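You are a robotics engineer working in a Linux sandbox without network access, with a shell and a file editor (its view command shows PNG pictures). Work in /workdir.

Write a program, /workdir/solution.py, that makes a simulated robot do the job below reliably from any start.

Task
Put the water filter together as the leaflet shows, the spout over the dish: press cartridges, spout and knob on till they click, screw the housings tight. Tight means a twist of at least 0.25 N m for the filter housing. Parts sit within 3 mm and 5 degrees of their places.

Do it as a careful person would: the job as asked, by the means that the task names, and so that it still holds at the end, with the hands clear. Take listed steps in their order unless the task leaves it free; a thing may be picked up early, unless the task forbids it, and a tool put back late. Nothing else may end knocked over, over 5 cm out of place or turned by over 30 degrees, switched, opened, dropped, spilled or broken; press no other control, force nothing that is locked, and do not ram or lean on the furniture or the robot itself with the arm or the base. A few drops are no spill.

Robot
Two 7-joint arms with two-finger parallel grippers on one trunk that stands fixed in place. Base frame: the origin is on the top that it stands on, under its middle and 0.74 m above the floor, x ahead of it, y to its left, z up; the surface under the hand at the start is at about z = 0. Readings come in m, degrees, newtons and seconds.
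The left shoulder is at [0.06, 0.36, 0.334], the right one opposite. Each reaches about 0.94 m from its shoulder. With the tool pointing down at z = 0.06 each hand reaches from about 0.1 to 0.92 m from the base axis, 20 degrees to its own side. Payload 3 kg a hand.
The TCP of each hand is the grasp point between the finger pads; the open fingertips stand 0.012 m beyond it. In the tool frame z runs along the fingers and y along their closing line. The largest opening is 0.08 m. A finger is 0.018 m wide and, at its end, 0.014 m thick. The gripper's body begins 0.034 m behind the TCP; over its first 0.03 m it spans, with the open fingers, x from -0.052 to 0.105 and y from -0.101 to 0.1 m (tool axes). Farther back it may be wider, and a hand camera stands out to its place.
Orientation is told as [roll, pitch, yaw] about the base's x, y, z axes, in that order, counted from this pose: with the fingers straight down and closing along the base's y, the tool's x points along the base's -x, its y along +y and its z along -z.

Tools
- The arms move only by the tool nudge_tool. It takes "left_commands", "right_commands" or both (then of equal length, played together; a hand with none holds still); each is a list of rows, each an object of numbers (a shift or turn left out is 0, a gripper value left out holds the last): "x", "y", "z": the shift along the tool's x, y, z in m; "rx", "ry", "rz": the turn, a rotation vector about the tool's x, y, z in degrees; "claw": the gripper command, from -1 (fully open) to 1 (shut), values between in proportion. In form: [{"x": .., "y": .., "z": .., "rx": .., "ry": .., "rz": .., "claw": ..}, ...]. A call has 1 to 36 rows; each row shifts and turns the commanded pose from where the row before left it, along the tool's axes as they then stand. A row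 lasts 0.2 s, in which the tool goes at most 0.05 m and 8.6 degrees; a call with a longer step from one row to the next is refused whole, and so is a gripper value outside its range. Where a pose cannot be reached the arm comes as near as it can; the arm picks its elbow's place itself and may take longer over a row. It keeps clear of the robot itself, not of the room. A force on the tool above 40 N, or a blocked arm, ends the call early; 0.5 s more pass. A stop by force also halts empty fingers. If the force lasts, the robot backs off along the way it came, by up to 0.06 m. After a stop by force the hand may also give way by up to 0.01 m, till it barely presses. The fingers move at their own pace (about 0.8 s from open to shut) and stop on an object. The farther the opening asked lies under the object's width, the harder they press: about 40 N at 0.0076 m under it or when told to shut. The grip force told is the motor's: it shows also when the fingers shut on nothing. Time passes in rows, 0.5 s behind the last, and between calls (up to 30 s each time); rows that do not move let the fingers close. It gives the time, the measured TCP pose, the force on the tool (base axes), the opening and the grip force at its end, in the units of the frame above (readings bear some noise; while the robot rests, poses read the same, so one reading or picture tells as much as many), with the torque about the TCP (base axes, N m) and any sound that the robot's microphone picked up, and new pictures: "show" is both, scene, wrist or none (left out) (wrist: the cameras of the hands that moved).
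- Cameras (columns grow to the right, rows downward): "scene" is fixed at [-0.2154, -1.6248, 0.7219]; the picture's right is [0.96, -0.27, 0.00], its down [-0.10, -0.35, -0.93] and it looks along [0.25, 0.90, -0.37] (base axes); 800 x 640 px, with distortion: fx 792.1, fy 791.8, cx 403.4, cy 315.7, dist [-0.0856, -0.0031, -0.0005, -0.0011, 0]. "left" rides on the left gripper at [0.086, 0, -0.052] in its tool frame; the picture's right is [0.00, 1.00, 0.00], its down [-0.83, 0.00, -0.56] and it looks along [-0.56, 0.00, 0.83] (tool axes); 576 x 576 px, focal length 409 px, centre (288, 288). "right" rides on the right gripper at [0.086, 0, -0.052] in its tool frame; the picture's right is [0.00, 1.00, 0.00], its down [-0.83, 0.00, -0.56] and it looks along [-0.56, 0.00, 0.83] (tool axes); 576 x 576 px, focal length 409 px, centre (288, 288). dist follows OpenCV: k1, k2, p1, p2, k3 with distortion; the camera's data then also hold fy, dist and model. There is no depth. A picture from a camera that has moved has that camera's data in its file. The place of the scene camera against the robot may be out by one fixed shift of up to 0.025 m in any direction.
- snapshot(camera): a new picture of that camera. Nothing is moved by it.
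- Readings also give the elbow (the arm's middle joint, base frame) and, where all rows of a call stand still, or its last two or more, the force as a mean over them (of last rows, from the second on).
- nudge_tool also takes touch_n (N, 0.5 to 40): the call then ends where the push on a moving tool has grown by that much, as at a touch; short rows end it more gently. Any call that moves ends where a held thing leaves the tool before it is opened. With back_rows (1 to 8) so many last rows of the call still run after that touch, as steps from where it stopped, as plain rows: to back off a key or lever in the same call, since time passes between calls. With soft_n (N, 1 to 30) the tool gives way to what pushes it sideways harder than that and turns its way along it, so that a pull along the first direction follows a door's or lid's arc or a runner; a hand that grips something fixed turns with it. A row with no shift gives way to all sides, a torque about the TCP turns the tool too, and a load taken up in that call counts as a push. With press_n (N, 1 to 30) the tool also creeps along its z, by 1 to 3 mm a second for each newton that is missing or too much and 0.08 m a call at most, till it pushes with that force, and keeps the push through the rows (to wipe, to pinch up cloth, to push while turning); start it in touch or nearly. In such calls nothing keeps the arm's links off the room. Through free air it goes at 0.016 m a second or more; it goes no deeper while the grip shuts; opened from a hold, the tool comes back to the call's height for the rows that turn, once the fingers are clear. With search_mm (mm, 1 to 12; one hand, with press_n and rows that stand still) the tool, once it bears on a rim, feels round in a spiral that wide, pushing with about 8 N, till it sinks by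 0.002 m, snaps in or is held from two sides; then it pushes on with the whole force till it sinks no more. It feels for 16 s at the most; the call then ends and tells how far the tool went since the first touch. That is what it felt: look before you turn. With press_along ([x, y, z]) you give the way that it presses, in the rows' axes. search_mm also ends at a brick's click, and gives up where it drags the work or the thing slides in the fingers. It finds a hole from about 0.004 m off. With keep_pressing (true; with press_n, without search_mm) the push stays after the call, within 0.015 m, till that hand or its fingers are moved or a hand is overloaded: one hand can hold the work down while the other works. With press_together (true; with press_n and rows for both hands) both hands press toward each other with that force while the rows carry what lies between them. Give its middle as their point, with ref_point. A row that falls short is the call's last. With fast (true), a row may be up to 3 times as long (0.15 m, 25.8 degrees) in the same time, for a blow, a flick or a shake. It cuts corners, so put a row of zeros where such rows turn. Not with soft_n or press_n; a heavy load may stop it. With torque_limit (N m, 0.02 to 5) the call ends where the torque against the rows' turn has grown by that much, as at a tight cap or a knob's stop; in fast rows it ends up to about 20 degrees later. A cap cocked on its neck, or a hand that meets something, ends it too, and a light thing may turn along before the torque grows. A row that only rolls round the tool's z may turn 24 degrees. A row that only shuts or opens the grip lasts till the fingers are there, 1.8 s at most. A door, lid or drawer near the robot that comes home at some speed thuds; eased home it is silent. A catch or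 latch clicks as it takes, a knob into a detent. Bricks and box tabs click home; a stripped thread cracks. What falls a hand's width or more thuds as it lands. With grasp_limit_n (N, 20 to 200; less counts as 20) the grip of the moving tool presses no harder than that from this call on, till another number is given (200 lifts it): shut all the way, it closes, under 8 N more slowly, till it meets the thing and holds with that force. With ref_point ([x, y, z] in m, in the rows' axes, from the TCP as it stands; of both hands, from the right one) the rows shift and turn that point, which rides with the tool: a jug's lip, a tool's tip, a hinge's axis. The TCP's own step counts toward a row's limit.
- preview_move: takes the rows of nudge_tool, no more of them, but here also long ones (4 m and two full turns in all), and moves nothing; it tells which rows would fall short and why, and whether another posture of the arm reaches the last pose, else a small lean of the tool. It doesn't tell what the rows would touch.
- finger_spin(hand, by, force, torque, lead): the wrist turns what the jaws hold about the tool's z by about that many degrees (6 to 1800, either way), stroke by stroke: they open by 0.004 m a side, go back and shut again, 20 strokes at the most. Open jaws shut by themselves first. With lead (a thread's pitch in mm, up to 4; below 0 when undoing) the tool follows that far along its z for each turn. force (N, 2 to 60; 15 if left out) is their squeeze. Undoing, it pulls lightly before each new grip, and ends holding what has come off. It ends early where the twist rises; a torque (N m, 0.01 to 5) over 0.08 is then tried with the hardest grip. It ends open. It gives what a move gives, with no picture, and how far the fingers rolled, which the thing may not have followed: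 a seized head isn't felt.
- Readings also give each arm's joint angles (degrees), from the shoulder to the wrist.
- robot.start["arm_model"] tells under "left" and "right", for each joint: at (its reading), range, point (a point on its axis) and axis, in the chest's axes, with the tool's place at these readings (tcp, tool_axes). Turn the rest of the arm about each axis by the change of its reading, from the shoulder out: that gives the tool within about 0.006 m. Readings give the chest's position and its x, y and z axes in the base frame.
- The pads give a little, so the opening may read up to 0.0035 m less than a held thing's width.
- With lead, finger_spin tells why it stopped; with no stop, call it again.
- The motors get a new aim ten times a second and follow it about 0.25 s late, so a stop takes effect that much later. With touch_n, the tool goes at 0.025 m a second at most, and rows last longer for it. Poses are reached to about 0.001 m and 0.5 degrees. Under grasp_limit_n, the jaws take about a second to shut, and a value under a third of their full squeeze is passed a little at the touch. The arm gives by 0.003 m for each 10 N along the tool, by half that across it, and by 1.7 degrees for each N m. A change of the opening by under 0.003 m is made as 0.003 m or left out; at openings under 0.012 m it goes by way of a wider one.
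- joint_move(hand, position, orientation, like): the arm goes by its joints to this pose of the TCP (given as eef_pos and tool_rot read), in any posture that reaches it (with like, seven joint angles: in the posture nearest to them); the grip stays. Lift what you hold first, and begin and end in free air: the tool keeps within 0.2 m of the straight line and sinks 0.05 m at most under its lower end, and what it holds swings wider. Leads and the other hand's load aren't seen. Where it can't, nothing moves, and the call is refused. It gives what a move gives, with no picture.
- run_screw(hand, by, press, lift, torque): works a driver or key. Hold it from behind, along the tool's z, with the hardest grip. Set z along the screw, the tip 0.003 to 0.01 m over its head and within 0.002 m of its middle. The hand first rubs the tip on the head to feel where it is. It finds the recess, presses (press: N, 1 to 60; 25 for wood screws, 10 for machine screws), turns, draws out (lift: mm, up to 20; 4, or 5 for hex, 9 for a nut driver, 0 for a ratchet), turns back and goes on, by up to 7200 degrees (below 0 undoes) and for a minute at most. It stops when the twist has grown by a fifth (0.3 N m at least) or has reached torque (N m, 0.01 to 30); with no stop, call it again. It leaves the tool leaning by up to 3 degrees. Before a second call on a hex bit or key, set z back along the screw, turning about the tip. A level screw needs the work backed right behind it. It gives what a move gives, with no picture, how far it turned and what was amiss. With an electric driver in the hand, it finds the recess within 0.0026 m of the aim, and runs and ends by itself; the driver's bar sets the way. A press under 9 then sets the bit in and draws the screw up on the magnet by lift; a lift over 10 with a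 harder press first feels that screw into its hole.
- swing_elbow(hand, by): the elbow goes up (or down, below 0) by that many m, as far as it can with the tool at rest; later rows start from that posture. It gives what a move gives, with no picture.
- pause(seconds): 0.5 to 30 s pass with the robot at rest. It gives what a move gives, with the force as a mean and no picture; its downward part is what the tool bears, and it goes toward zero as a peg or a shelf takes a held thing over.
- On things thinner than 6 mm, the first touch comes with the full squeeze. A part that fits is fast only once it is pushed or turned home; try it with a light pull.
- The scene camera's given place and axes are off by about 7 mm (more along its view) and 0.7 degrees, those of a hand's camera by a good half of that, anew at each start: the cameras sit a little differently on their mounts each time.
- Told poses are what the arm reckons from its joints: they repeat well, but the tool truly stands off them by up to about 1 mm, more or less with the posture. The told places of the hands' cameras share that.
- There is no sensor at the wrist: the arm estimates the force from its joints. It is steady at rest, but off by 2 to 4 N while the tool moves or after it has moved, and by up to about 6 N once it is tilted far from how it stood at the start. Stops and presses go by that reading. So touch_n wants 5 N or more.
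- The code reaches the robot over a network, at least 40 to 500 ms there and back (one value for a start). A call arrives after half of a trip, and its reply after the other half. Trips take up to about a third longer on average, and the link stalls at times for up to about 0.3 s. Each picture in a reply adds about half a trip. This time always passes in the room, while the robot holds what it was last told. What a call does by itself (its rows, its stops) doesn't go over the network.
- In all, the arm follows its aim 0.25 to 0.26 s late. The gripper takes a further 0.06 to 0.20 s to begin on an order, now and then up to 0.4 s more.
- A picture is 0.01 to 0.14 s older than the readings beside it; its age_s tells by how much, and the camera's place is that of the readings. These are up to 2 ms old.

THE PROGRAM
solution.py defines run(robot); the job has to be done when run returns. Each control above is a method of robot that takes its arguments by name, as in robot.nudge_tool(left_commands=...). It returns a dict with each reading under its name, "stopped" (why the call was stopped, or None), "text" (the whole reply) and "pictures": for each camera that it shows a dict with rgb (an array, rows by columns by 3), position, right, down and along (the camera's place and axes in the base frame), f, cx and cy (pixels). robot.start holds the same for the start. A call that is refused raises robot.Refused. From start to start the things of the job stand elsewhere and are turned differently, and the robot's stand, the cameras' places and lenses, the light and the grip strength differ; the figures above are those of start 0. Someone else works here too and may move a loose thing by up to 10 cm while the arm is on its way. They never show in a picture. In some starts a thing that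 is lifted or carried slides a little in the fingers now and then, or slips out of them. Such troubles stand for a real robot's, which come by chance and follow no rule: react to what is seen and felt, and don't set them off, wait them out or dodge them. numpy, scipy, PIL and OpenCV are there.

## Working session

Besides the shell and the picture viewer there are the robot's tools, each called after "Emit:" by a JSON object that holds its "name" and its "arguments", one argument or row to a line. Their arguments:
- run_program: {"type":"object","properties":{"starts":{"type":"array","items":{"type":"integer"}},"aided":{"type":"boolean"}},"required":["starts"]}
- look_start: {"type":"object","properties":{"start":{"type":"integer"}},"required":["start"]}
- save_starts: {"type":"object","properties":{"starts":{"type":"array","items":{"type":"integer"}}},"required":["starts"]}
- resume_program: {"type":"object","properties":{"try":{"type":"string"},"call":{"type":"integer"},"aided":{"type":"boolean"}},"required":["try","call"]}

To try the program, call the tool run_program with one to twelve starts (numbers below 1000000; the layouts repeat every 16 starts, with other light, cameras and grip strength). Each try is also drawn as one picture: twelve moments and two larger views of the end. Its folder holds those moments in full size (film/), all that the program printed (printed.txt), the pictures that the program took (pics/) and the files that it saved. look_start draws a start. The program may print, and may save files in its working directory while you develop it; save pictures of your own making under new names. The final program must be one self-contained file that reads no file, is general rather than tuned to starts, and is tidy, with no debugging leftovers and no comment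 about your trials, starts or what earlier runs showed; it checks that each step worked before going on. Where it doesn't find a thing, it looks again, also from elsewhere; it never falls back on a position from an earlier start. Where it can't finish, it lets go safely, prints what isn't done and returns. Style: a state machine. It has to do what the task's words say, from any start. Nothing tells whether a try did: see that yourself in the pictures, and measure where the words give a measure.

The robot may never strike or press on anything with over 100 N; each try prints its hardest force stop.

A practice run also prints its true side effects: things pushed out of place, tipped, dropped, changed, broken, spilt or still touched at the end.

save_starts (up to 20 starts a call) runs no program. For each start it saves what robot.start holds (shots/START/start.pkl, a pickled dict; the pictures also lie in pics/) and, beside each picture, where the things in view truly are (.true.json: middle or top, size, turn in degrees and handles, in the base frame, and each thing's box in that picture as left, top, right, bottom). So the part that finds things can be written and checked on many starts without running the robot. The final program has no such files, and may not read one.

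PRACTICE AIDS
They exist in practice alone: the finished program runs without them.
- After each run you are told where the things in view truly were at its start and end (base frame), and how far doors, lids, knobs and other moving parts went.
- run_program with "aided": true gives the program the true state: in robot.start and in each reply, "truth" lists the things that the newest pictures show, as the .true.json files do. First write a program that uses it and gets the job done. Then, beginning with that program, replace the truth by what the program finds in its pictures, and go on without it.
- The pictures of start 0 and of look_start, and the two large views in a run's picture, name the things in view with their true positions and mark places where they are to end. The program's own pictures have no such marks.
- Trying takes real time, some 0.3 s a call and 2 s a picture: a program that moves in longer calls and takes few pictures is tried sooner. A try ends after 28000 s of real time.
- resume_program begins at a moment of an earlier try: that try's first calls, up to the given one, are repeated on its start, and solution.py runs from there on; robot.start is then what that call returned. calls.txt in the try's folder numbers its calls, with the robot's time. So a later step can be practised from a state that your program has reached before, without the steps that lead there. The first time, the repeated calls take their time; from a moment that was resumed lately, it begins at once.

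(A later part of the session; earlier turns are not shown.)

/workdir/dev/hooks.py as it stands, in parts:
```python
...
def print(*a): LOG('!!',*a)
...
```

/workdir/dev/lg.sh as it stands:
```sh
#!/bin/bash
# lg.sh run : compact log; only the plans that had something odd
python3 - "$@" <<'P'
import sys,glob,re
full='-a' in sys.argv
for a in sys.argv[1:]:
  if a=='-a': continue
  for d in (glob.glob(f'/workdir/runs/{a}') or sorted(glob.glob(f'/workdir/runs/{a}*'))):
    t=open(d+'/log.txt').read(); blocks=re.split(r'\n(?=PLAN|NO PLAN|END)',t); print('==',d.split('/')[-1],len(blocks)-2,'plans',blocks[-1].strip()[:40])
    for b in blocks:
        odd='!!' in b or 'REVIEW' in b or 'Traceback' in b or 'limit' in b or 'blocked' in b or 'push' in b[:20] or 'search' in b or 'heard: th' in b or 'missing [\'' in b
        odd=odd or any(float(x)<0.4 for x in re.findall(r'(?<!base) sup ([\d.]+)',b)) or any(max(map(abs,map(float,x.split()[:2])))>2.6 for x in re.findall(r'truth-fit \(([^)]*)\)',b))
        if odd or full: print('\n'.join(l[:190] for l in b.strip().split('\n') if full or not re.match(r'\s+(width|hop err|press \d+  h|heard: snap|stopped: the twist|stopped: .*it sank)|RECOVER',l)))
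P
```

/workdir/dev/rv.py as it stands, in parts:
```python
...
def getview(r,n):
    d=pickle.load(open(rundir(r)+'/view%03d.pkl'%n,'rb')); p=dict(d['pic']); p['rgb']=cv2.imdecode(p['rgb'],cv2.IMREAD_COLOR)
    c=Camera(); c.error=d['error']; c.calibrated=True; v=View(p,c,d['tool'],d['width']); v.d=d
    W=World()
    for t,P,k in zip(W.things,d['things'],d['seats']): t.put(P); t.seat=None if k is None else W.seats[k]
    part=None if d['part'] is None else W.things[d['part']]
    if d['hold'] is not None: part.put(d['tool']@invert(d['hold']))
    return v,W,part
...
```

```bash
cd /workdir && for s in 105 109 110; do bash dev/lg.sh 036_start$s | cut -c1-140 | grep -v "seatfit\|hop err\|feel off\|appro d\|in carry\|Not done\|orient\|stopped: stopped"; done
```

```text
== 036_start105 69 plans END clock 3963 real 3898
PLAN 150s left seal ring at [0.501 0.153 0.004] grip z16 tilt 0 -> seat
!! Setback: CHAOS seal ring at [0.02 0.18 0.09]
LOOK_AGAIN
PLAN 228s right seal ring at [0.249 0.15  0.004] grip z16 tilt 0 -> seat
!! Setback: stopped in row 4 (right hand): the held thing left the tool; the commanded pose is now the measured one
LOOK_AGAIN
PLAN 337s right spout at [ 0.513 -0.008  0.014] grip z142 tilt 94 -> lie
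   heard: thud
!! Setback: CHAOS spout at [ 0.18 -0.28  0.16]
LOOK_AGAIN
PLAN 420s left white cartridge at [0.282 0.008 0.017] grip z69 tilt 48 -> up
!! Setback: CHAOS white cartridge at [-0.16  0.02  0.12]
LOOK_AGAIN
PLAN 491s left white cartridge at [ 0.296 -0.098  0.017] grip z55 tilt 75 -> up
!! Setback: CHAOS white cartridge at [-0.11 -0.02  0.08]
LOOK_AGAIN
PLAN 540s right black cartridge at [0.327 0.35  0.017] grip z55 tilt 60 -> up
!! Setback: CHAOS black cartridge at [-0.1   0.2   0.16]
LOOK_AGAIN
PLAN 642s left black cartridge at [ 0.338 -0.075  0.043] grip z52 tilt 0 -> seat
!! Setback: the black cartridge isn't where it was
   (v64 in approach)
LOOK_AGAIN
PLAN 767s left white cartridge at [0.531 0.449 0.017] grip z69 tilt 48 -> up
!! Setback: stopped in row 13 (left hand): the held thing left the tool; the commanded pose is now the measured one
LOOK_AGAIN
PLAN 900s push right housing at [0.19  0.254 0.028] [-0.016 -0.048 -0.   ] [-0.5  -0.04 -0.87]
PLAN 930s right housing at [0.183 0.256 0.028] grip z16 tilt 132 -> lie
!! Setback: CHAOS housing at [-0.15  0.07  0.1 ]
LOOK_AGAIN
PLAN 994s right black cartridge at [0.236 0.234 0.017] grip z55 tilt 60 -> up
   v92 fit black d(0.7 0.1 0.2) rot[ 0 -1  0] sup 0.35 truth-fit (0.2 -0.3 1.7)
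   v93 check d(-1.3 -1.0 -0.0) turn 0 sup 0.84 truth-fit (0.3 0.3 0.5)
PLAN 1040s right black cartridge at [ 0.369 -0.491  0.042] grip z52 tilt 0 -> seat
!! Setback: CHAOS black cartridge at [ 0.05 -0.04  0.16]
LOOK_AGAIN
PLAN 1216s left green cartridge at [0.168 0.103 0.017] grip z42 tilt 120 -> lie
   heard: thud
!! Setback: stopped in row 9 (left hand): the held thing left the tool; the commanded pose is now the measured one
LOOK_AGAIN
PLAN 1315s right green cartridge at [0.371 0.27  0.043] grip z52 tilt 0 -> seat
   heard: thud
!! Setback: CHAOS green cartridge at [ 0.01 -0.03  0.14]
LOOK_AGAIN
PLAN 1392s left green cartridge at [ 0.313 -0.122  0.017] grip z42 tilt 75 -> lie
!! Setback: the fingers met something
   (v125 in approach)
LOOK_AGAIN
PLAN 1433s left green cartridge at [ 0.312 -0.123  0.031] grip z55 tilt 105 -> lie
   heard: thud
!! Setback: CHAOS green cartridge at [-0.02  0.03  0.16]
LOOK_AGAIN
SURVEY
SURVEYED ['white', 'black', 'green'] missing [] base (410.3 -70.3 -0.0) ['(-0.5 1.2 7.1)', '(-1.7 -4.3 1.3)']
PLAN 1637s left green cartridge at [0.229 0.009 0.043] grip z52 tilt 0 -> seat
   v152 fit green d(-1.2 0.7 0.7) rot[0 0 0] sup 0.52 truth-fit (0.5 0.9 -18.6)
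   press 10 {'search_mm': 4} h 22.7  touch: [0.0041, -0.0015, -0.0056]
!! Setback: the green cartridge doesn't click
   (v153 in press)
   v154 fit green d(-0.6 -0.4 0.4) rot[ 0 -1  0] sup 0.57 truth-fit (-0.6 0.3 -17.3)
   press 10 {'search_mm': 4} h 21.7  touch: [0.0034, 0.0013, -0.0058]
PLAN 1711s left housing at [0.357 0.203 0.028] grip z82 tilt 48 -> up
!! Setback: CHAOS housing at [-0.1   0.19  0.16]
LOOK_AGAIN
PLAN 2071s left housing at [0.499 0.305 0.028] grip z82 tilt 48 -> up
!! Setback: stopped in row 4 (left hand): the held thing left the tool; the commanded pose is now the measured one
   (v174 in grasp)
LOOK_AGAIN
PLAN 2114s left housing at [0.499 0.31  0.028] grip z82 tilt 60 -> up
!! Setback: stopped in row 4 (left hand): the held thing left the tool; the commanded pose is now the measured one
   (v179 in grasp)
LOOK_AGAIN
PLAN 2304s left dish at [ 0.302 -0.37   0.01 ] grip z24 tilt 20 -> seat
   heard: thud
!! Setback: CHAOS dish at [-0.03 -0.18  0.16]
LOOK_AGAIN
PLAN 2362s left dish at [ 0.405 -0.264  0.058] grip z10 tilt 70 -> up
!! Setback: the dish isn't where it was
   (v195 in approach)
LOOK_AGAIN
PLAN 2416s left dish at [ 0.427 -0.266  0.054] grip z10 tilt 70 -> up
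!! Setback: the dish isn't where it was
   (v200 in approach)
LOOK_AGAIN
PLAN 2505s right dish at [ 0.333 -0.31   0.028] grip z10 tilt 45 -> up
!! Setback: the dish isn't where it was
   (v208 in approach)
LOOK_AGAIN
PLAN 2588s right dish at [ 0.458 -0.252  0.046] grip z22 tilt 0 -> up
!! Setback: the dish isn't where it was
   (v216 in approach)
LOOK_AGAIN
PLAN 2632s right dish at [ 0.413 -0.264  0.058] grip z27 tilt 58 -> up
!! Setback: the dish isn't where it was
   (v221 in approach)
LOOK_AGAIN
PLAN 2706s right dish at [ 0.353 -0.34   0.033] grip z10 tilt 110 -> lie
!! Setback: the dish isn't where it was
   (v229 in approach)
LOOK_AGAIN
PLAN 2767s left dish at [ 0.306 -0.308  0.01 ] grip z-3 tilt 148 -> lie
   heard: thud
!! Setback: CHAOS dish at [-0.07 -0.21  0.16]
LOOK_AGAIN
SURVEY
SURVEYED ['white', 'black', 'green'] missing [] base (410.3 -70.3 -0.0) ['(-0.5 1.2 7.1)', '(-1.7 -4.3 1.3)']
PLAN 2908s right dish at [ 0.592 -0.443  0.028] grip z10 tilt 70 -> up
!! Setback: the dish isn't where it was
   (v254 in approach)
LOOK_AGAIN
!! hop off 6.0
PLAN 2974s right dish at [ 0.581 -0.454  0.028] grip z10 tilt 90 -> lie
!! Setback: the dish isn't where it was
   (v259 in approach)
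LOOK_AGAIN
!! hop off 8.0
PLAN 3027s right dish at [ 0.587 -0.455  0.028] grip z10 tilt 90 -> lie
!! Setback: the dish isn't where it was
   (v264 in approach)
LOOK_AGAIN
PLAN 3070s right dish at [ 0.585 -0.439  0.029] grip z10 tilt 110 -> lie
!! Setback: the dish isn't where it was
   (v269 in approach)
LOOK_AGAIN
PLAN 3138s right dish at [ 0.585 -0.439  0.028] grip z27 tilt 58 -> up
!! Setback: the fingers met something
   (v277 in approach)
LOOK_AGAIN
PLAN 3198s right dish at [ 0.592 -0.446  0.028] grip z10 tilt 110 -> lie
!! Setback: the fingers met something
   (v282 in approach)
LOOK_AGAIN
PLAN 3256s right dish at [ 0.586 -0.446  0.028] grip z10 tilt 110 -> lie
!! Setback: the dish isn't where it was
   (v287 in approach)
LOOK_AGAIN
!! hop off 6.0
PLAN 3309s right dish at [ 0.583 -0.441  0.028] grip z10 tilt 70 -> up
!! Setback: the dish isn't where it was
   (v292 in approach)
LOOK_AGAIN
PLAN 3353s right dish at [ 0.578 -0.438  0.028] grip z10 tilt 110 -> lie
!! Setback: the dish isn't where it was
   (v297 in approach)
LOOK_AGAIN
PLAN 3402s right dish at [ 0.582 -0.44   0.028] grip z27 tilt 58 -> up
!! hop off 8.0
PLAN 3423s right dish at [ 0.58  -0.439  0.028] grip z10 tilt 70 -> lie
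!! Setback: the fingers met something
   (v303 in approach)
LOOK_AGAIN
!! hop off 7.0
PLAN 3476s right dish at [ 0.582 -0.44   0.028] grip z27 tilt 58 -> up
PLAN 3489s right dish at [ 0.576 -0.437  0.028] grip z10 tilt 90 -> lie
!! Setback: the dish isn't where it was
   (v309 in approach)
LOOK_AGAIN
PLAN 3530s right dish at [ 0.586 -0.441  0.028] grip z10 tilt 70 -> lie
!! Setback: the dish isn't where it was
   (v314 in approach)
LOOK_AGAIN
PLAN 3584s right dish at [ 0.578 -0.438  0.028] grip z10 tilt 90 -> lie
!! Setback: the dish isn't where it was
   (v319 in approach)
LOOK_AGAIN
PLAN 3631s right dish at [ 0.586 -0.441  0.028] grip z10 tilt 110 -> lie
!! Setback: the dish isn't where it was
   (v324 in approach)
LOOK_AGAIN
!! hop off 6.0
PLAN 3678s right dish at [ 0.582 -0.441  0.028] grip z27 tilt 58 -> up
PLAN 3693s right dish at [ 0.576 -0.438  0.028] grip z10 tilt 90 -> lie
!! Setback: the dish isn't where it was
   (v330 in approach)
LOOK_AGAIN
PLAN 3734s right dish at [ 0.586 -0.441  0.028] grip z10 tilt 70 -> lie
!! Setback: the dish isn't where it was
   (v335 in approach)
LOOK_AGAIN
!! hop off 6.0
PLAN 3778s right dish at [ 0.578 -0.438  0.028] grip z10 tilt 110 -> lie
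!! Setback: the dish isn't where it was
   (v340 in approach)
LOOK_AGAIN
PLAN 3827s right dish at [ 0.586 -0.441  0.028] grip z10 tilt 110 -> lie
!! Setback: the dish isn't in the fingers
   (v345 in grasp)
LOOK_AGAIN
PLAN 3881s right dish at [ 0.579 -0.399  0.028] grip z10 tilt 70 -> up
!! Setback: the dish isn't where it was
   (v350 in approach)
LOOK_AGAIN
!! hop off 8.0
PLAN 3927s right dish at [ 0.58  -0.399  0.031] grip z10 tilt 90 -> lie
!! Setback: the dish isn't in the fingers
   (v355 in grasp)
LEAVE
== 036_start109 36 plans END clock 2239 real 2437
PLAN 154s left seal ring at [0.296 0.099 0.004] grip z16 tilt 0 -> seat
!! Setback: CHAOS seal ring at [ 0.01 -0.05  0.09]
LOOK_AGAIN
PLAN 360s left black cartridge at [0.387 0.408 0.017] grip z55 tilt 105 -> lie
   heard: thud
!! Setback: CHAOS black cartridge at [-0.15  0.51  0.07]
LOOK_AGAIN
PLAN 565s left green cartridge at [0.199 0.471 0.017] grip z16 tilt 132 -> lie
   heard: thud
!! Setback: CHAOS green cartridge at [0.13 0.41 0.24]
LOOK_AGAIN
!! hop off 11.0
PLAN 618s left green cartridge at [0.569 0.549 0.017] grip z42 tilt 60 -> up
!! hop off 7.0
   heard: thud
!! Setback: CHAOS green cartridge at [0.16 0.42 0.16]
LOOK_AGAIN
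PLAN 764s left black cartridge at [0.254 0.608 0.017] grip z42 tilt 120 -> lie
   heard: thud
!! Setback: CHAOS black cartridge at [0.14 0.41 0.16]
LOOK_AGAIN
PLAN 939s left housing at [0.288 0.215 0.028] grip z82 tilt 48 -> up
   v83 fit housi d(-2.9 -2.0 0.8) rot[ 0 -5  0] sup 0.16 truth-fit (-5.1 -8.3 2.2)
!! Setback: the place isn't free
   (v84 in set_down)
   v85 fit housi d(-7.8 -1.3 5.3) rot[ 0 -2  0] sup 0.07 truth-fit (-6.1 -7.3 5.9)
   v86 check d(1.4 -9.3 -0.0) turn 0 sup 0.07 truth-fit (-62.4 67.3 -21.0)
!! Setback: the housing isn't where it was put
LOOK_AGAIN
PLAN 1328s left housing at [0.432 0.523 0.028] grip z82 tilt 48 -> up
!! Setback: the housing isn't where it was
   (v103 in approach)
LOOK_AGAIN
PLAN 1664s left spout at [ 0.48  -0.23   0.018] grip z90 tilt 80 -> up
   heard: thud
!! Setback: CHAOS spout at [ 0.04 -0.34  0.16]
LOOK_AGAIN
PLAN 1709s left spout at [ 0.496 -0.231  0.01 ] grip z105 tilt 70 -> up
   heard: thud
!! Setback: CHAOS spout at [-0.16 -0.21  0.24]
LOOK_AGAIN
PLAN 1766s left spout at [ 0.18  -0.039  0.008] grip z90 tilt 90 -> up
   v133 fit spout d(-0.5 0.4 1.7) rot[-1  3  0] sup 0.71 truth-fit (2.8 -1.3 1.9)
   v134 check d(10.5 -7.2 -0.0) turn 0 sup 0.59 truth-fit (-4.6 2.8 -0.2)
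PLAN 1804s left spout at [ 0.189 -0.058  0.075] grip z125 tilt 0 -> seat
!! Setback: CHAOS spout at [-0.02 -0.13  0.19]
LOOK_AGAIN
PLAN 1855s right spout at [ 0.343 -0.015  0.105] grip z125 tilt 0 -> seat
!! Setback: CHAOS spout at [-0.01 -0.12  0.21]
LOOK_AGAIN
NO PLAN
!! Setback: there is no way to the spout
   (v145 in choose)
SURVEY
SURVEYED ['white', 'black', 'green'] missing [] base (409.7 130.0 -0.0) ['(-1.8 0.9 -10.4)', '(-0.0 -0.4 -1.9)']
NO PLAN
!! Setback: there is no way to the spout
   (v160 in choose)
SURVEY
SURVEYED ['white', 'black', 'green'] missing [] base (409.7 130.0 -0.0) ['(-1.8 0.9 -10.4)', '(-0.0 -0.4 -1.9)']
NO PLAN
!! Setback: there is no way to the spout
   (v175 in choose)
SURVEY
SURVEYED ['white', 'black', 'green'] missing [] base (409.7 130.0 -0.0) ['(-1.8 0.9 -10.4)', '(-0.0 -0.4 -1.9)']
NO PLAN
!! Setback: there is no way to the spout
   (v190 in choose)
LEAVE
== 036_start110 16 plans END clock 981 real 1140
PLAN 491s right green cartridge at [0.369 0.271 0.043] grip z52 tilt 0 -> seat
   v46 fit green d(0.5 0.8 0.3) rot[ 0 -1  0] sup 0.77 truth-fit (1.2 -0.4 -0.2)
PLAN 659s left black cartridge at [0.191 0.029 0.042] grip z52 tilt 0 -> seat
!! Setback: CHAOS black cartridge at [0.01 0.05 0.12]
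LOOK_AGAIN
NO PLAN
!! Setback: there is no way to the black cartridge
   (v59 in choose)
SURVEY
SURVEYED ['white', 'black', 'green'] missing [] base (410.1 -69.2 -0.0) ['(2.0 2.1 -3.2)', '(-1.1 0.9 12.2)']
NO PLAN
!! Setback: there is no way to the black cartridge
   (v74 in choose)
SURVEY
SURVEYED ['white', 'black', 'green'] missing [] base (410.1 -69.2 -0.0) ['(2.0 2.1 -3.2)', '(-1.1 0.9 12.2)']
NO PLAN
!! Setback: there is no way to the black cartridge
   (v89 in choose)
SURVEY
SURVEYED ['white', 'black', 'green'] missing [] base (410.1 -69.2 -0.0) ['(2.0 2.1 -3.2)', '(-1.1 0.9 12.2)']
NO PLAN
!! Setback: there is no way to the black cartridge
   (v104 in choose)
LEAVE
```

```bash
cd /workdir && cat dev/rv.py dev/why.py dev/epv.py dev/epd.py dev/ep.py dev/ep.sh dev/drops.py; ls runs/036_start103 | head -20; ls runs/036_start103/film
```

```text
import sys; sys.path.insert(0,'/workdir/dev')
from lib import *
import pickle
def rundir(r): return sorted(glob.glob(f'/workdir/runs/{r}*'),key=len)[0]
def getview(r,n):
    d=pickle.load(open(rundir(r)+'/view%03d.pkl'%n,'rb')); p=dict(d['pic']); p['rgb']=cv2.imdecode(p['rgb'],cv2.IMREAD_COLOR)
    c=Camera(); c.error=d['error']; c.calibrated=True; v=View(p,c,d['tool'],d['width']); v.d=d
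    W=World()
    for t,P,k in zip(W.things,d['things'],d['seats']): t.put(P); t.seat=None if k is None else W.seats[k]
    part=None if d['part'] is None else W.things[d['part']]
    if d['hold'] is not None: part.put(d['tool']@invert(d['hold']))
    return v,W,part
def getplanner(r,n):
    v,W,part=getview(r,n)
    class R: start=pickle.load(open(rundir(r)+'/start.pkl','rb'))
    arms=[Arm(R,h) for h in('left','right')]
    for a,(p,q) in zip(arms,v.d['arms']): a.pose,a.posture=p,q
    return v,W,part,arms,Planner(W,arms)
def dots(v,shape,pose,solids,im,col=(0,255,255)):
    for q in visible_outline(v,shape,pose,solids)[1]: cv2.circle(im,tuple(np.round(q*16).astype(int)),12,col,-1,cv2.LINE_AA,4)
if __name__=='__main__':
    ims=[]
    for a in sys.argv[2:]:
        r,n=a.split(':') if ':' in a else (sys.argv[1],a); v,W,part=getview(r,int(n)); im=v.rgb[...,::-1].copy()
        if part is not None and part.pose is not None: dots(v,part.shape,part.pose,W.solids(part),im)
        im=cv2.flip(im,-1) if 0 else im; cv2.putText(im,n+' '+v.d['state'],(5,20),0,0.7,(0,0,255),2); ims.append(im)
    tile(ims,3 if len(ims)!=4 else 2)
import sys; sys.path.insert(0,'/workdir/dev')
from plansim import *
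def why(P,part,target,without=()):
    sol=P.solids(part,*without); grips=[g for g in GRIPS[part.shape] if g.fits or not target.seat]
    pk=P.picks(part,grips,sol)
    if not pk: print('  no picks'); return
    for a in P.arms:
        c=arm_costs(a,pk[1],pk[3],sol,250); out=[]
        for i in sorted(set(pk[0][np.isfinite(c)])):
            g=grips[i]; pl=P.placings(a,part,g.tool,g,target,sol); cc=np.where(pk[0]==i,c,np.inf); k=cc.argmin()
            rt=P.route(a,moved(pk[1][k],APPROACH*UP),pk[1][k],hand_balls(pk[2][k]),sol+part.solids) if np.isfinite(pl).any() else 0
            out.append('%.0f/%d f%.1f p%.1f %s'%(g.tool[2,3]*1000,round(math.degrees(math.acos(-g.tool[2,2]))),cc[k],pl.min(),'' if rt==0 else 'R' if rt else 'noR'))
        print('  ',a.hand,len(pk[0]),' | '.join(out[:10]))
if __name__=='__main__':
    ims=[]
    for s in sys.argv[1:]:
        W,arms,P=stuck(int(s)+16); ims.append(top(W,sc=600))
        for part in W.due():
            print(s,part.shape.name,part.middle.round(3),part.pose[:3,2].round(2),'overlap %.4f'%W.overlap(part,part.pose))
            T=P.at_seat(W.seats_for(part)[0]) if upright(part.pose) else P.on_table(part,[(UPRIGHT,0)],0.065,P.solids(part))
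            why(P,part,T)
    tile(ims,2)
import sys; sys.path.insert(0,'/workdir/dev')
from ep import *
E=pickle.load(open('/workdir/dev/episodes.pkl','rb')); ims=[]
for a in sys.argv[1:]:
    r,n=a.split(':'); e=[e for e in E if e[0]==r and e[2][0]==int(n)][0]
    W,views,out,_=replay(*e)
    for v in views:
        im=v.rgb[...,::-1].copy()
        for o,i in zip(out,e[1]):
            if o[4] is not None: dots(v,W.things[i].shape,o[4],[],im)
            for x in o[3]: cv2.circle(im,tuple(v.project(np.array([x['centre']]))[0].round().astype(int).clip(-999,9999)),5,(255,0,255),2)
        cv2.putText(im,a,(5,20),0,0.6,(0,0,255),2); ims.append(im)
    ims+=[np.zeros_like(ims[0])]*(-len(ims)%3)
tile(ims,3)
import sys; sys.path.insert(0,'/workdir/dev')
from ep import *
E=pickle.load(open('/workdir/dev/episodes.pkl','rb'))
_s=World.settle
def s(self,th,pose,views):
    r=_s(self,th,pose,views); c=lambda P: carry(P,th.shape.middle[None])[0].round(3)
    print('   settle',c(pose),pose[:3,2].round(2),'->',c(r[0]),r[0][:3,2].round(2),'sup %.2f'%r[1]); return r
World.settle=s
_g=Search.guesses
def g(self,shape,lie,h,n):
    r=_g(self,shape,lie,h,n); print('  guesses z%.3f'%lie[2,3],[('%.2f'%a,carry(p,shape.middle[None])[0,:2].round(3).tolist()) for a,p in r]); return r
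Search.guesses=g
for a in sys.argv[1:]:
    r,n=a.split(':'); e=[e for e in E if e[0]==r and e[2][0]==int(n)][0]
    print(a); W,views,out,_=replay(*e); print(out[0][:4])
# ep.py [filter] : replays look-again episodes through World.search and compares with the truth
import sys; sys.path.insert(0,'/workdir/dev')
from rv import *
import time
NAMES={'white cartridge':'sediment cartridge','black cartridge':'carbon cartridge','green cartridge':'mineral cartridge','housing':'filter housing','dish':'drip dish','knob':'tap knob'}
def replay(r,miss,ns):
    V=[getview(r,n) for n in ns]; W=V[0][1]; views=[v[0] for v in V]
    cams={}
    t=time.time(); W.search(views); out=[]
    for i in miss:
        th=W.things[i]; name=NAMES.get(th.shape.name,th.shape.name)
        T={tuple(x['centre']):x for v in views for x in (v.d['truth'] or []) if x['name']==name}.values()
        others=[o.middle for o in W.things if o is not th and o.shape is th.shape and o.pose is not None]
        T=[x for x in T if all(length(np.array(x['centre'])-m)>0.012 for m in others)]
        if th.pose is None: out.append((th.shape.name,'NONE' if T else 'unseen',0,T[:1],None)); continue
        if not T: out.append((th.shape.name,'GHOST',0,[],th.pose)); continue
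        x=min(T,key=lambda x: length(np.array(x['centre'])-th.middle)); e=length(np.array(x['centre'])-th.middle)
        tilt=math.degrees(math.acos(np.clip(th.pose[2,2],-1,1))); dt=abs(tilt-x.get('tilt',0))
        out.append((th.shape.name,'ok' if e<0.005 and dt<10 else 'OFF','%.0fmm tilt %.0f sup %.2f ov %.0f'%(e*1000,tilt,W.fit(th,th.pose,views,search=0.002)[1],1000*W.overlap(th,th.pose)),[x],th.pose))
    return W,views,out,time.time()-t
if __name__=='__main__':
    E=pickle.load(open('/workdir/dev/episodes.pkl','rb')); W0=World(); k,m=map(int,sys.argv[1].split('/')); flt=sys.argv[2] if len(sys.argv)>2 else ''
    E=[e for e in E if flt in e[0]+' '+' '.join(W0.things[i].shape.name for i in e[1])]
    for e in E[k::m]:
        W,views,out,dt=replay(*e)
        for name,verdict,info,T,pose in out: print(verdict,e[0],e[2][0],name,info,[(x['centre'],x.get('tilt',0)) for x in T],'%.0fs'%dt,flush=True)
cd /workdir; (OMP_NUM_THREADS=1 python3 dev/ep.py 0/2 "$1" > /tmp/ep0.txt 2>&1 & OMP_NUM_THREADS=1 python3 dev/ep.py 1/2 "$1" > /tmp/ep1.txt 2>&1; wait)
cat /tmp/ep0.txt /tmp/ep1.txt | sort > /tmp/ep.txt; grep -v "^ok\|^unseen" /tmp/ep.txt | cut -c1-150; cut -d' ' -f1 /tmp/ep.txt | uniq -c
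# all look-again episodes of the recorded runs: (run, part index, view numbers)
import sys; sys.path.insert(0,'/workdir/dev')
from rv import *
def episodes(pattern):
    out=[]
    for d in sorted(glob.glob('/workdir/runs/'+pattern)):
        r=d.split('/')[-1]; cur=None
        for f in sorted(glob.glob(d+'/view*.pkl')):
            n=int(f[-7:-4]); D=pickle.load(open(f,'rb'))
            if D['state']=='look_again':
                miss=[i for i,p in enumerate(D['things']) if p is None]
                if cur and cur[2][-1]==n-1 and len(cur[2])<3: cur[2].append(n)
                else: cur=[r,miss,[n]]; out.append(cur)
    return out
if __name__=='__main__':
    E=episodes('03[0-9]*'); pickle.dump(E,open('/workdir/dev/episodes.pkl','wb'))
    import collections; W=World()
    print(len(E),collections.Counter(tuple(W.things[i].shape.name for i in e[1]) for e in E))
calls.txt
film
film.png
log.txt
pics
printed.txt
solution.py
start.pkl
view001.pkl
view002.pkl
view003.pkl
view004.pkl
view005.pkl
view006.pkl
view007.pkl
view008.pkl
view009.pkl
view010.pkl
view011.pkl
view012.pkl
00_0s.png
01_31s.png
02_64s.png
03_118s.png
04_156s.png
05_208s.png
06_260s.png
07_329s.png
08_415s.png
09_531s.png
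10_665s.png
11_794s.png
```

```bash
cd /workdir && cat src/40_vision.py src/64_grips.py src/62_routes.py
```

```text
# ---------------------------------------------------------------------------
# Pictures, and fitting the outlines of known shapes to their edges.
# ---------------------------------------------------------------------------
GREY = (1 / 3, 1 / 3, 1 / 3)
RIPPLE = "ripple"


class Camera:
    """A hand's camera; error is its true pose as seen from its told one."""

    MOUNT = make_pose([0.086, 0, -0.052], np.array([[0, 1, 0], [-0.8264, 0, -0.563], [-0.563, 0, 0.8264]]).T)

    def __init__(self):
        self.error = np.eye(4)
        self.calibrated = False


class View:
    """One picture of a hand's camera."""

    def __init__(self, picture, camera, tool, width):
        axes = np.array([picture["right"], picture["down"], picture["along"]]).T
        self.told = make_pose(picture["position"], Rotation.from_matrix(axes).as_matrix())
        self.camera, self.tool = camera, tool
        self.focal, self.centre = picture["f"], np.array([picture["cx"], picture["cy"]]) - 0.5
        self.rgb = np.asarray(picture["rgb"], np.uint8)
        self.size = np.array(self.rgb.shape[1::-1])
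        self.fingers = [finger.placed(tool) for finger in fingers(width)]
        self.channels, self.masks = {}, {}

    @property
    def pose(self):
        return self.told @ self.camera.error

    def project(self, points):
        local = carry(invert(self.pose), points)
        return local[..., :2] / np.maximum(local[..., 2:], 1e-3) * self.focal + self.centre

    def shows(self, points, solids):
        """Which points lie in the picture with nothing in front of them."""
        pixels, eye = self.project(points), origin(self.pose)
        shown = ((pixels > 3) & (pixels < self.size - 4)).all(-1)
        low, high = np.vstack([points, eye]).min(0), np.vstack([points, eye]).max(0)
        for solid in solids:
            if (solid.low < high).all() and (solid.high > low).all():
                shown &= ~solid.hides(eye, points)
        return shown & (sample(self.finger_mask, pixels) < 0.5)

    def paint(self, solids, margin=0):
        """A mask of the pixels that the solids cover."""
        mask = np.zeros(self.rgb.shape[:2], np.uint8)
        for solid in solids:
            if (carry(invert(self.pose), solid.corners)[:, 2] > 0.005).any():
                corners = np.clip(self.project(solid.corners), -3e4, 3e4)
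                cv2.fillConvexPoly(mask, cv2.convexHull(np.round(corners).astype(np.int32)), 1)
        return cv2.dilate(mask, np.ones((2 * margin + 1,) * 2, np.uint8))

    @property
    def finger_mask(self):
        margin = 15 if self.camera.calibrated else 35
        if margin not in self.masks:
            self.masks[margin] = self.paint(self.fingers, margin)
        return self.masks[margin]

    @cached_property
    def balanced(self):
        """The picture with the colour cast taken out, judged by its nearly grey pixels."""
        rgb = self.rgb.astype(np.float32)
        pixels = rgb[::6, ::6].reshape(-1, 3) + 1
        grey = pixels[(pixels.min(1) > 0.72 * pixels.max(1)) & (pixels.max(1) < 245) & (pixels.min(1) > 25)]
        cast = np.median(grey / grey.mean(1, keepdims=True), 0) if len(grey) > 50 else np.ones(3)
        return cv2.GaussianBlur(rgb / cast.astype(np.float32), (0, 0), 0.7)

    def channel(self, mix):
        if mix not in self.channels:
            self.channels[mix] = self.ripple() if mix is RIPPLE else self.balanced @ np.float32(mix)
        return self.channels[mix]

    def ripple(self):
        """From 0 on plain ground to 100 where the brightness changes within a few millimetres."""
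        grey, scale = np.log(self.channel(GREY) + 15), self.focal / max(origin(self.pose)[2], 0.2)
        change = np.abs(grey - cv2.GaussianBlur(grey, (0, 0), 0.0018 * scale))
        return 100 * ramp(cv2.GaussianBlur(change, (0, 0), 0.0012 * scale), 0.015, 0.06)


def ramp(value, low, high):
    return np.clip((value - low) / (high - low), 0, 1)


def sample(image, pixels):
    return map_coordinates(image, [pixels[..., 1], pixels[..., 0]], order=1, mode="nearest", output=np.float32)


def trace(corners, spacing, closed=True):
    """Points and directions along a polygon."""
    corners = np.asarray(corners, float)
    corners = np.vstack([corners, corners[:1]]) if closed else corners
    sides = np.diff(corners, axis=0)
    ends = np.concatenate([[0], np.cumsum(length(sides))])
    count = max(4, round(ends[-1] / spacing))
    marks = (np.arange(count) + 0.5) * ends[-1] / count
    index = np.searchsorted(ends, marks) - 1
    return corners[index] + unit(sides)[index] * (marks - ends[index])[:, None], unit(sides)[index]


def joined(traces):
    return tuple(np.vstack(column) for column in zip(*traces))


@dataclass
class Edges:
    """Where the edges of a picture lie against the expected outline."""
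    points: np.ndarray
    pulls: np.ndarray
    offsets: np.ndarray
    found: np.ndarray

    def rows(self, frame):
        """How the offsets depend on a small motion of the points, given in the frame's axes."""
        pulls = self.pulls @ frame[:3, :3]
        return np.hstack([pulls, np.cross(carry(invert(frame), self.points), pulls)])

    def weights(self, reach):
        return self.found / (1 + (self.offsets / max(0.6, reach / 4)) ** 2)


def visible_outline(view, shape, pose, solids):
    """The shape's edge points in view, their pixels, their outward normals in the picture, and which are creases."""
    eye = carry(invert(pose), origin(view.pose)[None])[0]
    outline = shape.outline(eye)
    points, directions = joined([outline] + shape.creases(eye))
    points, directions = carry(pose, points), directions @ pose[:3, :3].T
    shown = np.flatnonzero(view.shows(points, solids))
    points, directions = points[shown], directions[shown]
    pixels = view.project(points)
    normals = unit(view.project(points + 1e-4 * directions) - pixels)[:, ::-1] * [1, -1]
    return points, pixels, normals, shown >= len(outline[0])


def best_slip(view, shape, pose, reach):
    """The shift of the picture that lays the most edges on the shape's outline."""
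    _, pixels, normals, _ = visible_outline(view, shape, pose, [])
    smooth = cv2.GaussianBlur(view.channel(GREY), (0, 0), 1.0)
    slopes = np.pad(np.stack(np.gradient(smooth)[::-1], -1), [(reach, reach), (reach, reach), (0, 0)])
    votes = np.zeros((2 * reach + 1,) * 2)
    for (column, row), normal in zip(np.round(pixels).astype(int), normals):
        votes += np.minimum(np.abs(slopes[row:row + len(votes), column:column + len(votes)] @ normal), 12)
    return np.array(np.unravel_index(votes.argmax(), votes.shape))[::-1] - reach


def falls(image, across, along):
    """How the image falls over 2 pixels, along each row of spots across an edge."""
    profiles = sum(sample(image, across + side * along[:, None]) for side in (-1.5, 0, 1.5)) / 3
    return profiles[:, :-4] - profiles[:, 4:]


def outermost(fall, strongest, contrast):
    """The last clear peak in each row: on a mirroring thing, the stronger ones may be reflections."""
    peaks = (fall > 1.5 * contrast) & (fall > 0.15 * fall.max(1, keepdims=True))
    peaks[:, 1:] &= fall[:, 1:] >= fall[:, :-1]
    return np.where(peaks.any(1), fall.shape[1] - 1 - peaks[:, ::-1].argmax(1), strongest)


def find_edges(view, shape, pose, solids, reach, slip=(0, 0)):
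    """Searches across the shape's outline, up to reach pixels to either side."""
    points, pixels, normals, creased = visible_outline(view, shape, pose, solids)
    steps = np.arange(-reach - 1.5, reach + 1.6, 0.5)
    along = normals[:, ::-1] * [1, -1]
    across = pixels[:, None] + slip + normals[:, None] * steps[:, None]
    fall, steps = falls(view.channel(shape.mix), across, along), steps[2:-2]
    fall = fall if shape.signed else np.abs(fall)
    if creased.any():
        grey_fall = falls(view.channel(GREY), across[creased], along[creased])
        fall[creased] = np.maximum(np.abs(fall[creased]), np.abs(grey_fall))
    best = (fall * (1 - 0.4 * (steps / steps[-1]) ** 2)).argmax(1)
    if shape.shiny:
        best = outermost(fall, best, shape.contrast)
    peak = fall[np.arange(len(best)), best]
    shares = np.maximum(fall - 0.7 * peak[:, None], 0) * (np.abs(steps - steps[best, None]) < 1.6)
    offsets = (shares * steps).sum(1) / (shares.sum(1) + 1e-9) + normals @ slip
    found = np.clip(peak / shape.contrast - 0.5, 0, 1) * (best > 0) * (best < len(steps) - 1)
    pulls = np.stack([((view.project(points + 1e-5 * axis) - pixels) * normals).sum(1) / 1e-5
                      for axis in np.eye(3)], -1)
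    return Edges(points, pulls, offsets, found)


def fit(shape, pose, views, solids, freedom, frame=None, search=0.006):
    """Moves the shape onto its edges in the views.

    Freedom tells how far it may shift (m) and turn (rad) along the axes of the frame.
    Returns the pose and the share of the outline in view that is borne out by edges.
    """
    frame = shift(*carry(pose, shape.middle[None])[0]) if frame is None else frame
    motion, stiffness = np.zeros(6), np.diag(1 / np.square(freedom))
    for share in (1, 0.7, 0.5, 0.3, 0.2, 0.1, 0.1):
        now = frame @ small_motion(motion) @ invert(frame) @ pose
        matrix, pull, borne, total = stiffness.copy(), -stiffness @ motion, 0, 0
        for view in views:
            scale = view.focal / length(origin(now) - origin(view.pose))
            reach = max(2.0, max(share * search, 1.5 * shape.tolerance) * scale)
            edges = find_edges(view, shape, now, solids, reach)
            rows, weights = edges.rows(frame), edges.weights(reach) / 4
            matrix += rows.T @ (rows * weights[:, None])
            pull += rows.T @ (edges.offsets * weights)
            borne += (edges.found * (np.abs(edges.offsets) < max(1.2, shape.tolerance * scale))).sum()
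            total += len(edges.points)
        motion += np.linalg.solve(matrix, pull)
    return frame @ small_motion(motion) @ invert(frame) @ pose, borne / max(total, 20)
# ---------------------------------------------------------------------------
# The ways to hold each part.
# ---------------------------------------------------------------------------
@dataclass(eq=False)
class Grip:
    """The tool's pose in the part's frame, the width it holds, and whether the part can be fitted or stood up so."""
    tool: np.ndarray
    width: float
    cost: float
    fits: bool = False
    stands: bool = True

    @property
    def openings(self):
        return min(self.width + 0.022, 0.08), self.width + 0.009


def both_ways(place, tilt, width, cost, fits=False, azimuth=0):
    """Two grips at a place, the hand leaning by the tilt toward -x, with the camera toward the foot or away from it."""
    tool = turn(2, azimuth) @ shift(*place) @ turn(1, -tilt) @ TOOL_DOWN
    return [Grip(tool, width, cost, fits), Grip(tool @ turn(2, 180), width, cost + 0.3 * (tilt > 40), fits)]


def side_grips(shape, heights, tilts, width, lift=0.002, cost=0.0, azimuth=0):
    """Grips across a lying part that leave the palm clear of it; the first height and tilt are the best."""
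    grips = [grip for i, z in enumerate(heights) for tilt in tilts for grip in both_ways(
        (-lift, 0, z), tilt, width, cost + 0.15 * i + abs(tilt - tilts[0]) / 120, azimuth=azimuth)]
    return [grip for grip in grips if clearance(shape.solids, carry_balls(grip.tool, PALM)).min() > -0.002]


RING_WALL = (0.0265, 0.004)


def ring_grips():
    """Across the ring's wall, the fingertips just clear of the table."""
    return [grip for tilt, z in ((0, 0.016), (12, 0.0175), (25, 0.0165), (40, 0.0168))
            for side in ((1, -1) if tilt else (1,))
            for grip in both_ways((0, RING_WALL[0], z), side * tilt, 0.005, tilt / 10, tilt < 20)]


def spout_grips():
    """From the top when it stands; across the collar, tube or hook, as deep as the table allows, when it lies."""
    grips = both_ways((-0.002, 0, 0.125), 0, 0.008, 0, True)
    grips[0].cost += 3  # The hook would hide the collar from the camera.
    grips += side_grips(SPOUT, (0.122, 0.1), (-20, 20, -40, -60), 0.008, 0, 2.0)
    for azimuth, (lie, _) in zip((-90, 90), SPOUT.lies):
        across = (side_grips(SPOUT, [0.02], (90, 100, 80, 110, 70, 122, 135), 0.026, 0.003, 1.0, azimuth)
                  + side_grips(SPOUT, (0.09, 0.105, 0.072, 0.054), (80, 70, 90), 0.008, 0.002, 0, azimuth))
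        for roll in (-10, 10):
            across += side_grips(SPOUT, [0.02], (90, 105, 120), 0.026, 0.003, 2.0, azimuth + roll)
        for bend in (30, 60, 75, 90, 105, 120, 150):
            spot = lie @ SPOUT.loop @ turn(1, -bend) @ shift(0.028)
            plumb = moved(spin(2, math.atan2(spot[1, 2], spot[0, 2])), origin(spot) + 0.002 * UP) @ TOOL_DOWN
            for half, tilt in itertools.product((0, 180), (0, 14, -14)):
                tool = invert(lie) @ plumb @ turn(2, half) @ turn(1, tilt)
                across.append(Grip(tool, 0.008, 2 + bend / 100 + abs(tilt) / 30, stands=False))
        for grip in across:
            lift = 0.0012 - tips_height(lie @ grip.tool, 0.03)
            grips.append(grip)
            if lift > 0:
                shallow = invert(lie) @ shift(z=lift) @ lie @ grip.tool
                grips.append(replace(grip, tool=shallow, cost=grip.cost + 60 * lift))
    return grips


def cylinder_grips(shape):
    width, top = 2 * shape.radius, shape.height
    if shape in (DISH, KNOB):
        low = 0.0215 if shape is DISH else 0.017
        grips = [grip for tilt in (0, 10, 20, 32, 45, 58) for grip in both_ways(
            (0, 0, max(low, tilt / 2300) + (tilt > 0) * 0.002), tilt, width, tilt / 30, tilt < 40)]
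        return grips + side_grips(shape, [top / 2], (90, 70, 110, 45, 135), width, 0.003, 1.0) + [
            Grip(shape.flipped @ grip.tool, width, grip.cost + 1) for grip in grips]
    if shape is HOUSING:
        grips = both_ways((0, 0, top - 0.006), 0, width - 0.001, 0, True)[:1]
    else:
        grips = (both_ways((0, 0, top - 0.0335), 0, width, 0, True)[:1]
                 + both_ways((0, 0, top - 0.018), 0, width, 1.5, True)[:1]
                 + both_ways((0, 0, top - 0.018), 20, width, 2, True))
    heights = (top - 0.016, top - 0.03, top / 2, 0.03, 0.016)
    by_the_ends = [grip for inset, cost in ((0.008, 2), (0.002, 3))
                   for z, tilts in ((top - inset, (40, 30)), (inset, (140, 150)))
                   for grip in side_grips(shape, [z], tilts, width, 0.004, cost)]
    return grips + side_grips(shape, heights, (48, 60, 75, 90, 105, 120, 132), width) + by_the_ends


GRIPS = {RING: ring_grips(), SPOUT: spout_grips(),
         **{shape: cylinder_grips(shape) for shape in [HOUSING, DISH, KNOB] + CARTRIDGES}}
# ---------------------------------------------------------------------------
# Routes: up, round the shoulder and down again, as low as is safe.
# ---------------------------------------------------------------------------
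LEVELS = (0.0, 0.16, 0.24, 0.33, 0.43)
APPROACH, RETREAT = 0.06, 0.05


@dataclass
class Route:
    """Legs are rows of poses. A posture between two legs is taken by a move of the joints."""
    legs: list
    posture: np.ndarray
    cost: float
    hop: np.ndarray = None


def backed(tool, distance):
    return tool @ shift(z=-distance)


def raised(pose, level):
    return moved(pose, np.maximum(0.0, level - pose[..., 2, 3:]) * UP)


def in_the_open(pose, level):
    """The pose raised to the level, and drawn away from a shoulder that it is near and from the trunk."""
    wrist = (origin(pose) - 0.1 * pose[..., :3, 2]) * [1, 1, 0]
    away = from_column(wrist)
    aside = np.maximum(0.0, 0.3 - length(away))[..., None] * unit(unit(away) + [0.5, 0, 0])
    forward = np.maximum(0.0, 0.18 - length(wrist + aside))[..., None] * [1, 0, 0]
    return moved(raised(pose, level), aside + 2 * forward)


def heading_and_lean(pose):
    rotation = Rotation.from_matrix((pose @ TOOL_DOWN)[:3, :3])
    heading = 2 * math.atan2(*rotation.as_quat()[2:])
    return heading, (Rotation.from_rotvec(-heading * UP) * rotation).as_rotvec()


def arc(start, end, centre, swing, count):
    """Poses that go round the centre while the tool's heading changes by the swing."""
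    share = np.linspace(0, 1, count + 1)[1:]
    first, last = (complex(*(origin(pose) - centre)[:2]) for pose in (start, end))
    radius, angle = abs(first) + share * (abs(last) - abs(first)), np.angle(first) + share * np.angle(last / first)
    (heading, lean), (_, last_lean) = heading_and_lean(start), heading_and_lean(end)
    leans = Rotation.from_rotvec(lean + share[:, None] * (last_lean - lean)).as_matrix()
    places = shift(centre[0] + radius * np.cos(angle), centre[1] + radius * np.sin(angle),
                   start[2, 3] + share * (end[2, 3] - start[2, 3]))
    return places @ spin(2, heading + share * swing) @ make_pose(np.zeros((count, 3)), leans) @ TOOL_DOWN


def straight(start, end, count):
    return moved(start, np.linspace(0, 1, count + 1)[1:, None] * (origin(end) - origin(start)))


def detours(pose):
    """The shifts that a way from this pose may begin with: none, or out from under the shoulders."""
    if pose[0, 3] > 0.3 or pose[2, 3] > 0.25:
        return [np.zeros(3)]
    ahead = unit([0.4, 0, 0] - origin(pose) * [1, 1, 0])
    return [distance * ahead + rise * UP for distance, rise in ((0, 0), (0.08, 0.015), (0.15, 0.03), (0.1, 0.12))]


def way_up(pose, level, detour):
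    """Eleven poses from this one up into the open."""
    corner = moved(pose, detour)
    return np.concatenate([[pose], straight(pose, corner, 3), straight(corner, in_the_open(corner, level), 7)])


def thinned(poses):
    """As few of the poses behind the first as the longest rows allow."""
    kept = [poses[0]]
    for before, pose, following in zip(poses, poses[1:], poses[2:]):
        bends = length(unit(origin(following) - origin(pose)) - unit(origin(pose) - origin(before))) > 0.3
        if bends or differ(kept[-1], following, 0.046, 8):
            kept.append(pose)
    return polyline(kept + [poses[-1]], 0.047, 8.2)


def follow_clear(arm, posture, paths, balls, solids, margins, wanted=-1.0):
    """Follows each path from the posture.

    Returns the postures and a cost: infinite where the arm leaves its range or comes
    nearer to the solids than the margins, else growing as it comes nearer than is wanted.
    """
    postures = arm.chain.follow(np.broadcast_to(posture, paths.shape[:-3] + (7,)), paths)
    slack = arm.chain.slack(postures).min(-1)
    good = (slack > min(3.0, arm.chain.slack(np.asarray(posture)).min() - 1)) & (postures[..., 3].max(-1) < -0.5)
    good &= ~near_body(paths[:, 2:]).any(-1)
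    costs = np.full(len(paths), np.inf)
    if good.any():
        gaps = clearance(solids, carry_balls(paths[good], balls)).min(-1)
        link_gaps = clearance(solids, arm.link_balls(postures[good])).min(-1)
        clear = (gaps > margins) & (link_gaps > np.minimum(link_gaps[:, :1] - 0.005, 0))
        costs[good] = np.where(clear, 60 * np.maximum(wanted - np.minimum(gaps, link_gaps), 0), np.inf).sum(-1)
    return postures, costs


def find_route(arm, start, posture, entry, end, balls, solids):
    """A way from the start to the entry from which the arm can go on straight to the end, or None."""
    shortest = wrap(heading_and_lean(entry)[0] - heading_and_lean(start)[0])
    first_gap = clearance(solids, carry_balls(start, balls)).min()
    levels = [level for level in LEVELS if level == 0 or level > min(start[2, 3], entry[2, 3])]
    onward = np.concatenate([straight(entry, end, 3), straight(end, backed(end, RETREAT), 2)])
    sidesteps = list(itertools.product(detours(start), detours(entry)))
    swings = shortest, shortest - math.copysign(2 * np.pi, shortest)
    for group, swing in itertools.product(filter(None, (sidesteps[:1], sidesteps[1:])), swings):
        choices = [(level, *pair) for level in levels for pair in group]
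        count = 3 + math.ceil(max(abs(swing) / 0.12, length(origin(entry) - origin(start)) / 0.025,
                                  length(turn_between(start, entry)) / 0.1))
        ends = [(way_up(start, level, out), way_up(entry, level, back)) for level, out, back in choices]
        paths = np.array([[*up[1:], *arc(up[-1], down[-1], arm.chain.shoulder, swing, count), *down[-2::-1], *onward]
                          for up, down in ends])
        margins = np.repeat([min(first_gap, 0) - 0.002, 0.002, 0, -1], [10, count, 10, 5])
        wanted = np.repeat([-1, 0.02, -1], [10, count, 15])
        postures, costs = follow_clear(arm, posture, paths, balls, solids, margins, wanted)
        costs += arm.chain.strain(postures[:, -5:]).max(1) + 0.15 * abs(swing)
        costs += [2 * (level + length(out) + length(back)) for level, out, back in choices]
        best = costs.argmin()
        if np.isfinite(costs[best]):
            return Route([thinned(np.concatenate([[start], paths[best, :-5]]))], postures[best, -3], costs[best])
    return None


def find_hop(arm, start, posture, entry, end, balls, solids):
    """A way that takes the best posture for the end high above the table, or None."""
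    first_gap = clearance(solids, carry_balls(start, balls)).min()
    ups = np.stack([way_up(start, level, detour) for level in LEVELS[:2:-1] for detour in detours(start)])
    rises, blocked = follow_clear(arm, posture, ups[:, 1:], balls, solids, min(first_gap, 0) - 0.002)
    if blocked.all():
        return None
    up, risen = ups[blocked.argmin()], rises[blocked.argmin(), -1]
    postures = arm.chain.solve(end)
    clear = clearance(solids, arm.link_balls(np.nan_to_num(postures))).min(-1) > 0
    strains = np.where(clear, arm.chain.strain(postures), np.inf)
    best = np.argsort(strains)[:min(12, np.isfinite(strains).sum())]
    for detour in detours(entry) if len(best) else ():
        down = way_up(entry, LEVELS[-1], detour)
        back = np.concatenate([[end, backed(end, RETREAT), end], straight(end, entry, 3), down[1:]])
        margins = np.repeat([-1, 0], [6, 10])
        tops, blocked = follow_clear(arm, postures[best], np.stack([back] * len(best)), balls, solids, margins)
        for i in np.flatnonzero(blocked == 0):
            swing = np.linspace(risen, tops[i, -1], 24)
            tools = arm.chain.tool(swing)
            gaps = clearance(solids, np.concatenate([carry_balls(tools, balls), arm.link_balls(swing)[:, 4:]], 1))
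            if gaps.min() > 0.025 and not near_body(tools).any():
                return Route([thinned(up), thinned(down[::-1])], postures[best[i]], strains[best[i]] + 2, tops[i, -1])
    return None
```

```bash
cd /workdir && python3 dev/drops.py | cut -c1-400; bash dev/lg.sh 036_start103 -a | sed -n '/356s/,/SURVEYED/p' | cut -c1-160; python3 - <<'P'
import sys; sys.path.insert(0,'dev')
from rv import *
for n in range(40,48):
    v,W,p=getview('036_start103',n); print(n,v.d['state'],[(t['centre'],t.get('tilt')) for t in v.d['truth'] or [] if 'ring' in t['name']])
P
python3 dev/rv.py 036_start103 41 42 43 44
```

```text
236 Counter({('housing',): 75, ('dish',): 37, ('white cartridge',): 32, ('green cartridge',): 29, ('black cartridge',): 22, ('seal ring',): 21, ('spout',): 18, ('knob',): 2})
PLAN 356s left seal ring at [ 0.221 -0.038  0.004] grip z16 tilt 0 -> seat
   v40 appro d(-0.3 -0.6 0.0) turn 0 sup 0.99 truth-fit (-0.4 0.9 -0.0)
   width 0.0052
   stopped: stopped in row 12 (left hand): the held thing left the tool; the commanded pose is now the measured one
!! Setback: stopped in row 12 (left hand): the held thing left the tool; the commanded pose is now the measured one
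   (v41 in carry)
RECOVER
   feel off (-0.4 -0.6 0.2)
LOOK_AGAIN
SURVEY
   v45 seatfit survey white d(-0.3 -3.1 -3.8) turn 1.4 s 0.36
   v45 seatfit survey black d(-2.1 2.3 0.5) turn 0.7 s 0.47
   v45 seatfit survey dish d(-0.4 1.5 -0.3) turn 0.8 s 0.57
SURVEYED ['white', 'black', 'green'] missing ['seal ring'] base (410.3 -69.3 0.0) ['(3.7 1.6 -0.5)', '(0.2 -3.1 -1.0)']
40 approach [([0.418, -0.101, 0.034], 0), ([0.417, -0.015, 0.034], 0), ([0.22, -0.038, 0.004], 0)]
41 carry [([0.418, -0.101, 0.034], 0), ([0.417, -0.015, 0.034], 0), ([0.222, 0.28, 0.03], 92)]
42 look_again [([0.418, -0.101, 0.034], 0), ([0.417, -0.015, 0.034], 0), ([0.078, 0.533, 0.03], 90)]
43 look_again [([0.418, -0.101, 0.034], 0), ([0.417, -0.015, 0.034], 0), ([0.078, 0.533, 0.03], 90)]
44 look_again [([0.418, -0.101, 0.034], 0), ([0.417, -0.015, 0.034], 0), ([0.078, 0.533, 0.03], 90)]
45 survey [([0.418, -0.101, 0.034], 0), ([0.417, -0.015, 0.034], 0), ([0.078, 0.533, 0.03], 90)]
46 survey [([0.418, -0.101, 0.034], 0), ([0.417, -0.015, 0.034], 0), ([0.078, 0.533, 0.03], 90)]
47 survey [([0.418, -0.101, 0.034], 0), ([0.417, -0.015, 0.034], 0), ([0.078, 0.533, 0.03], 90)]
```

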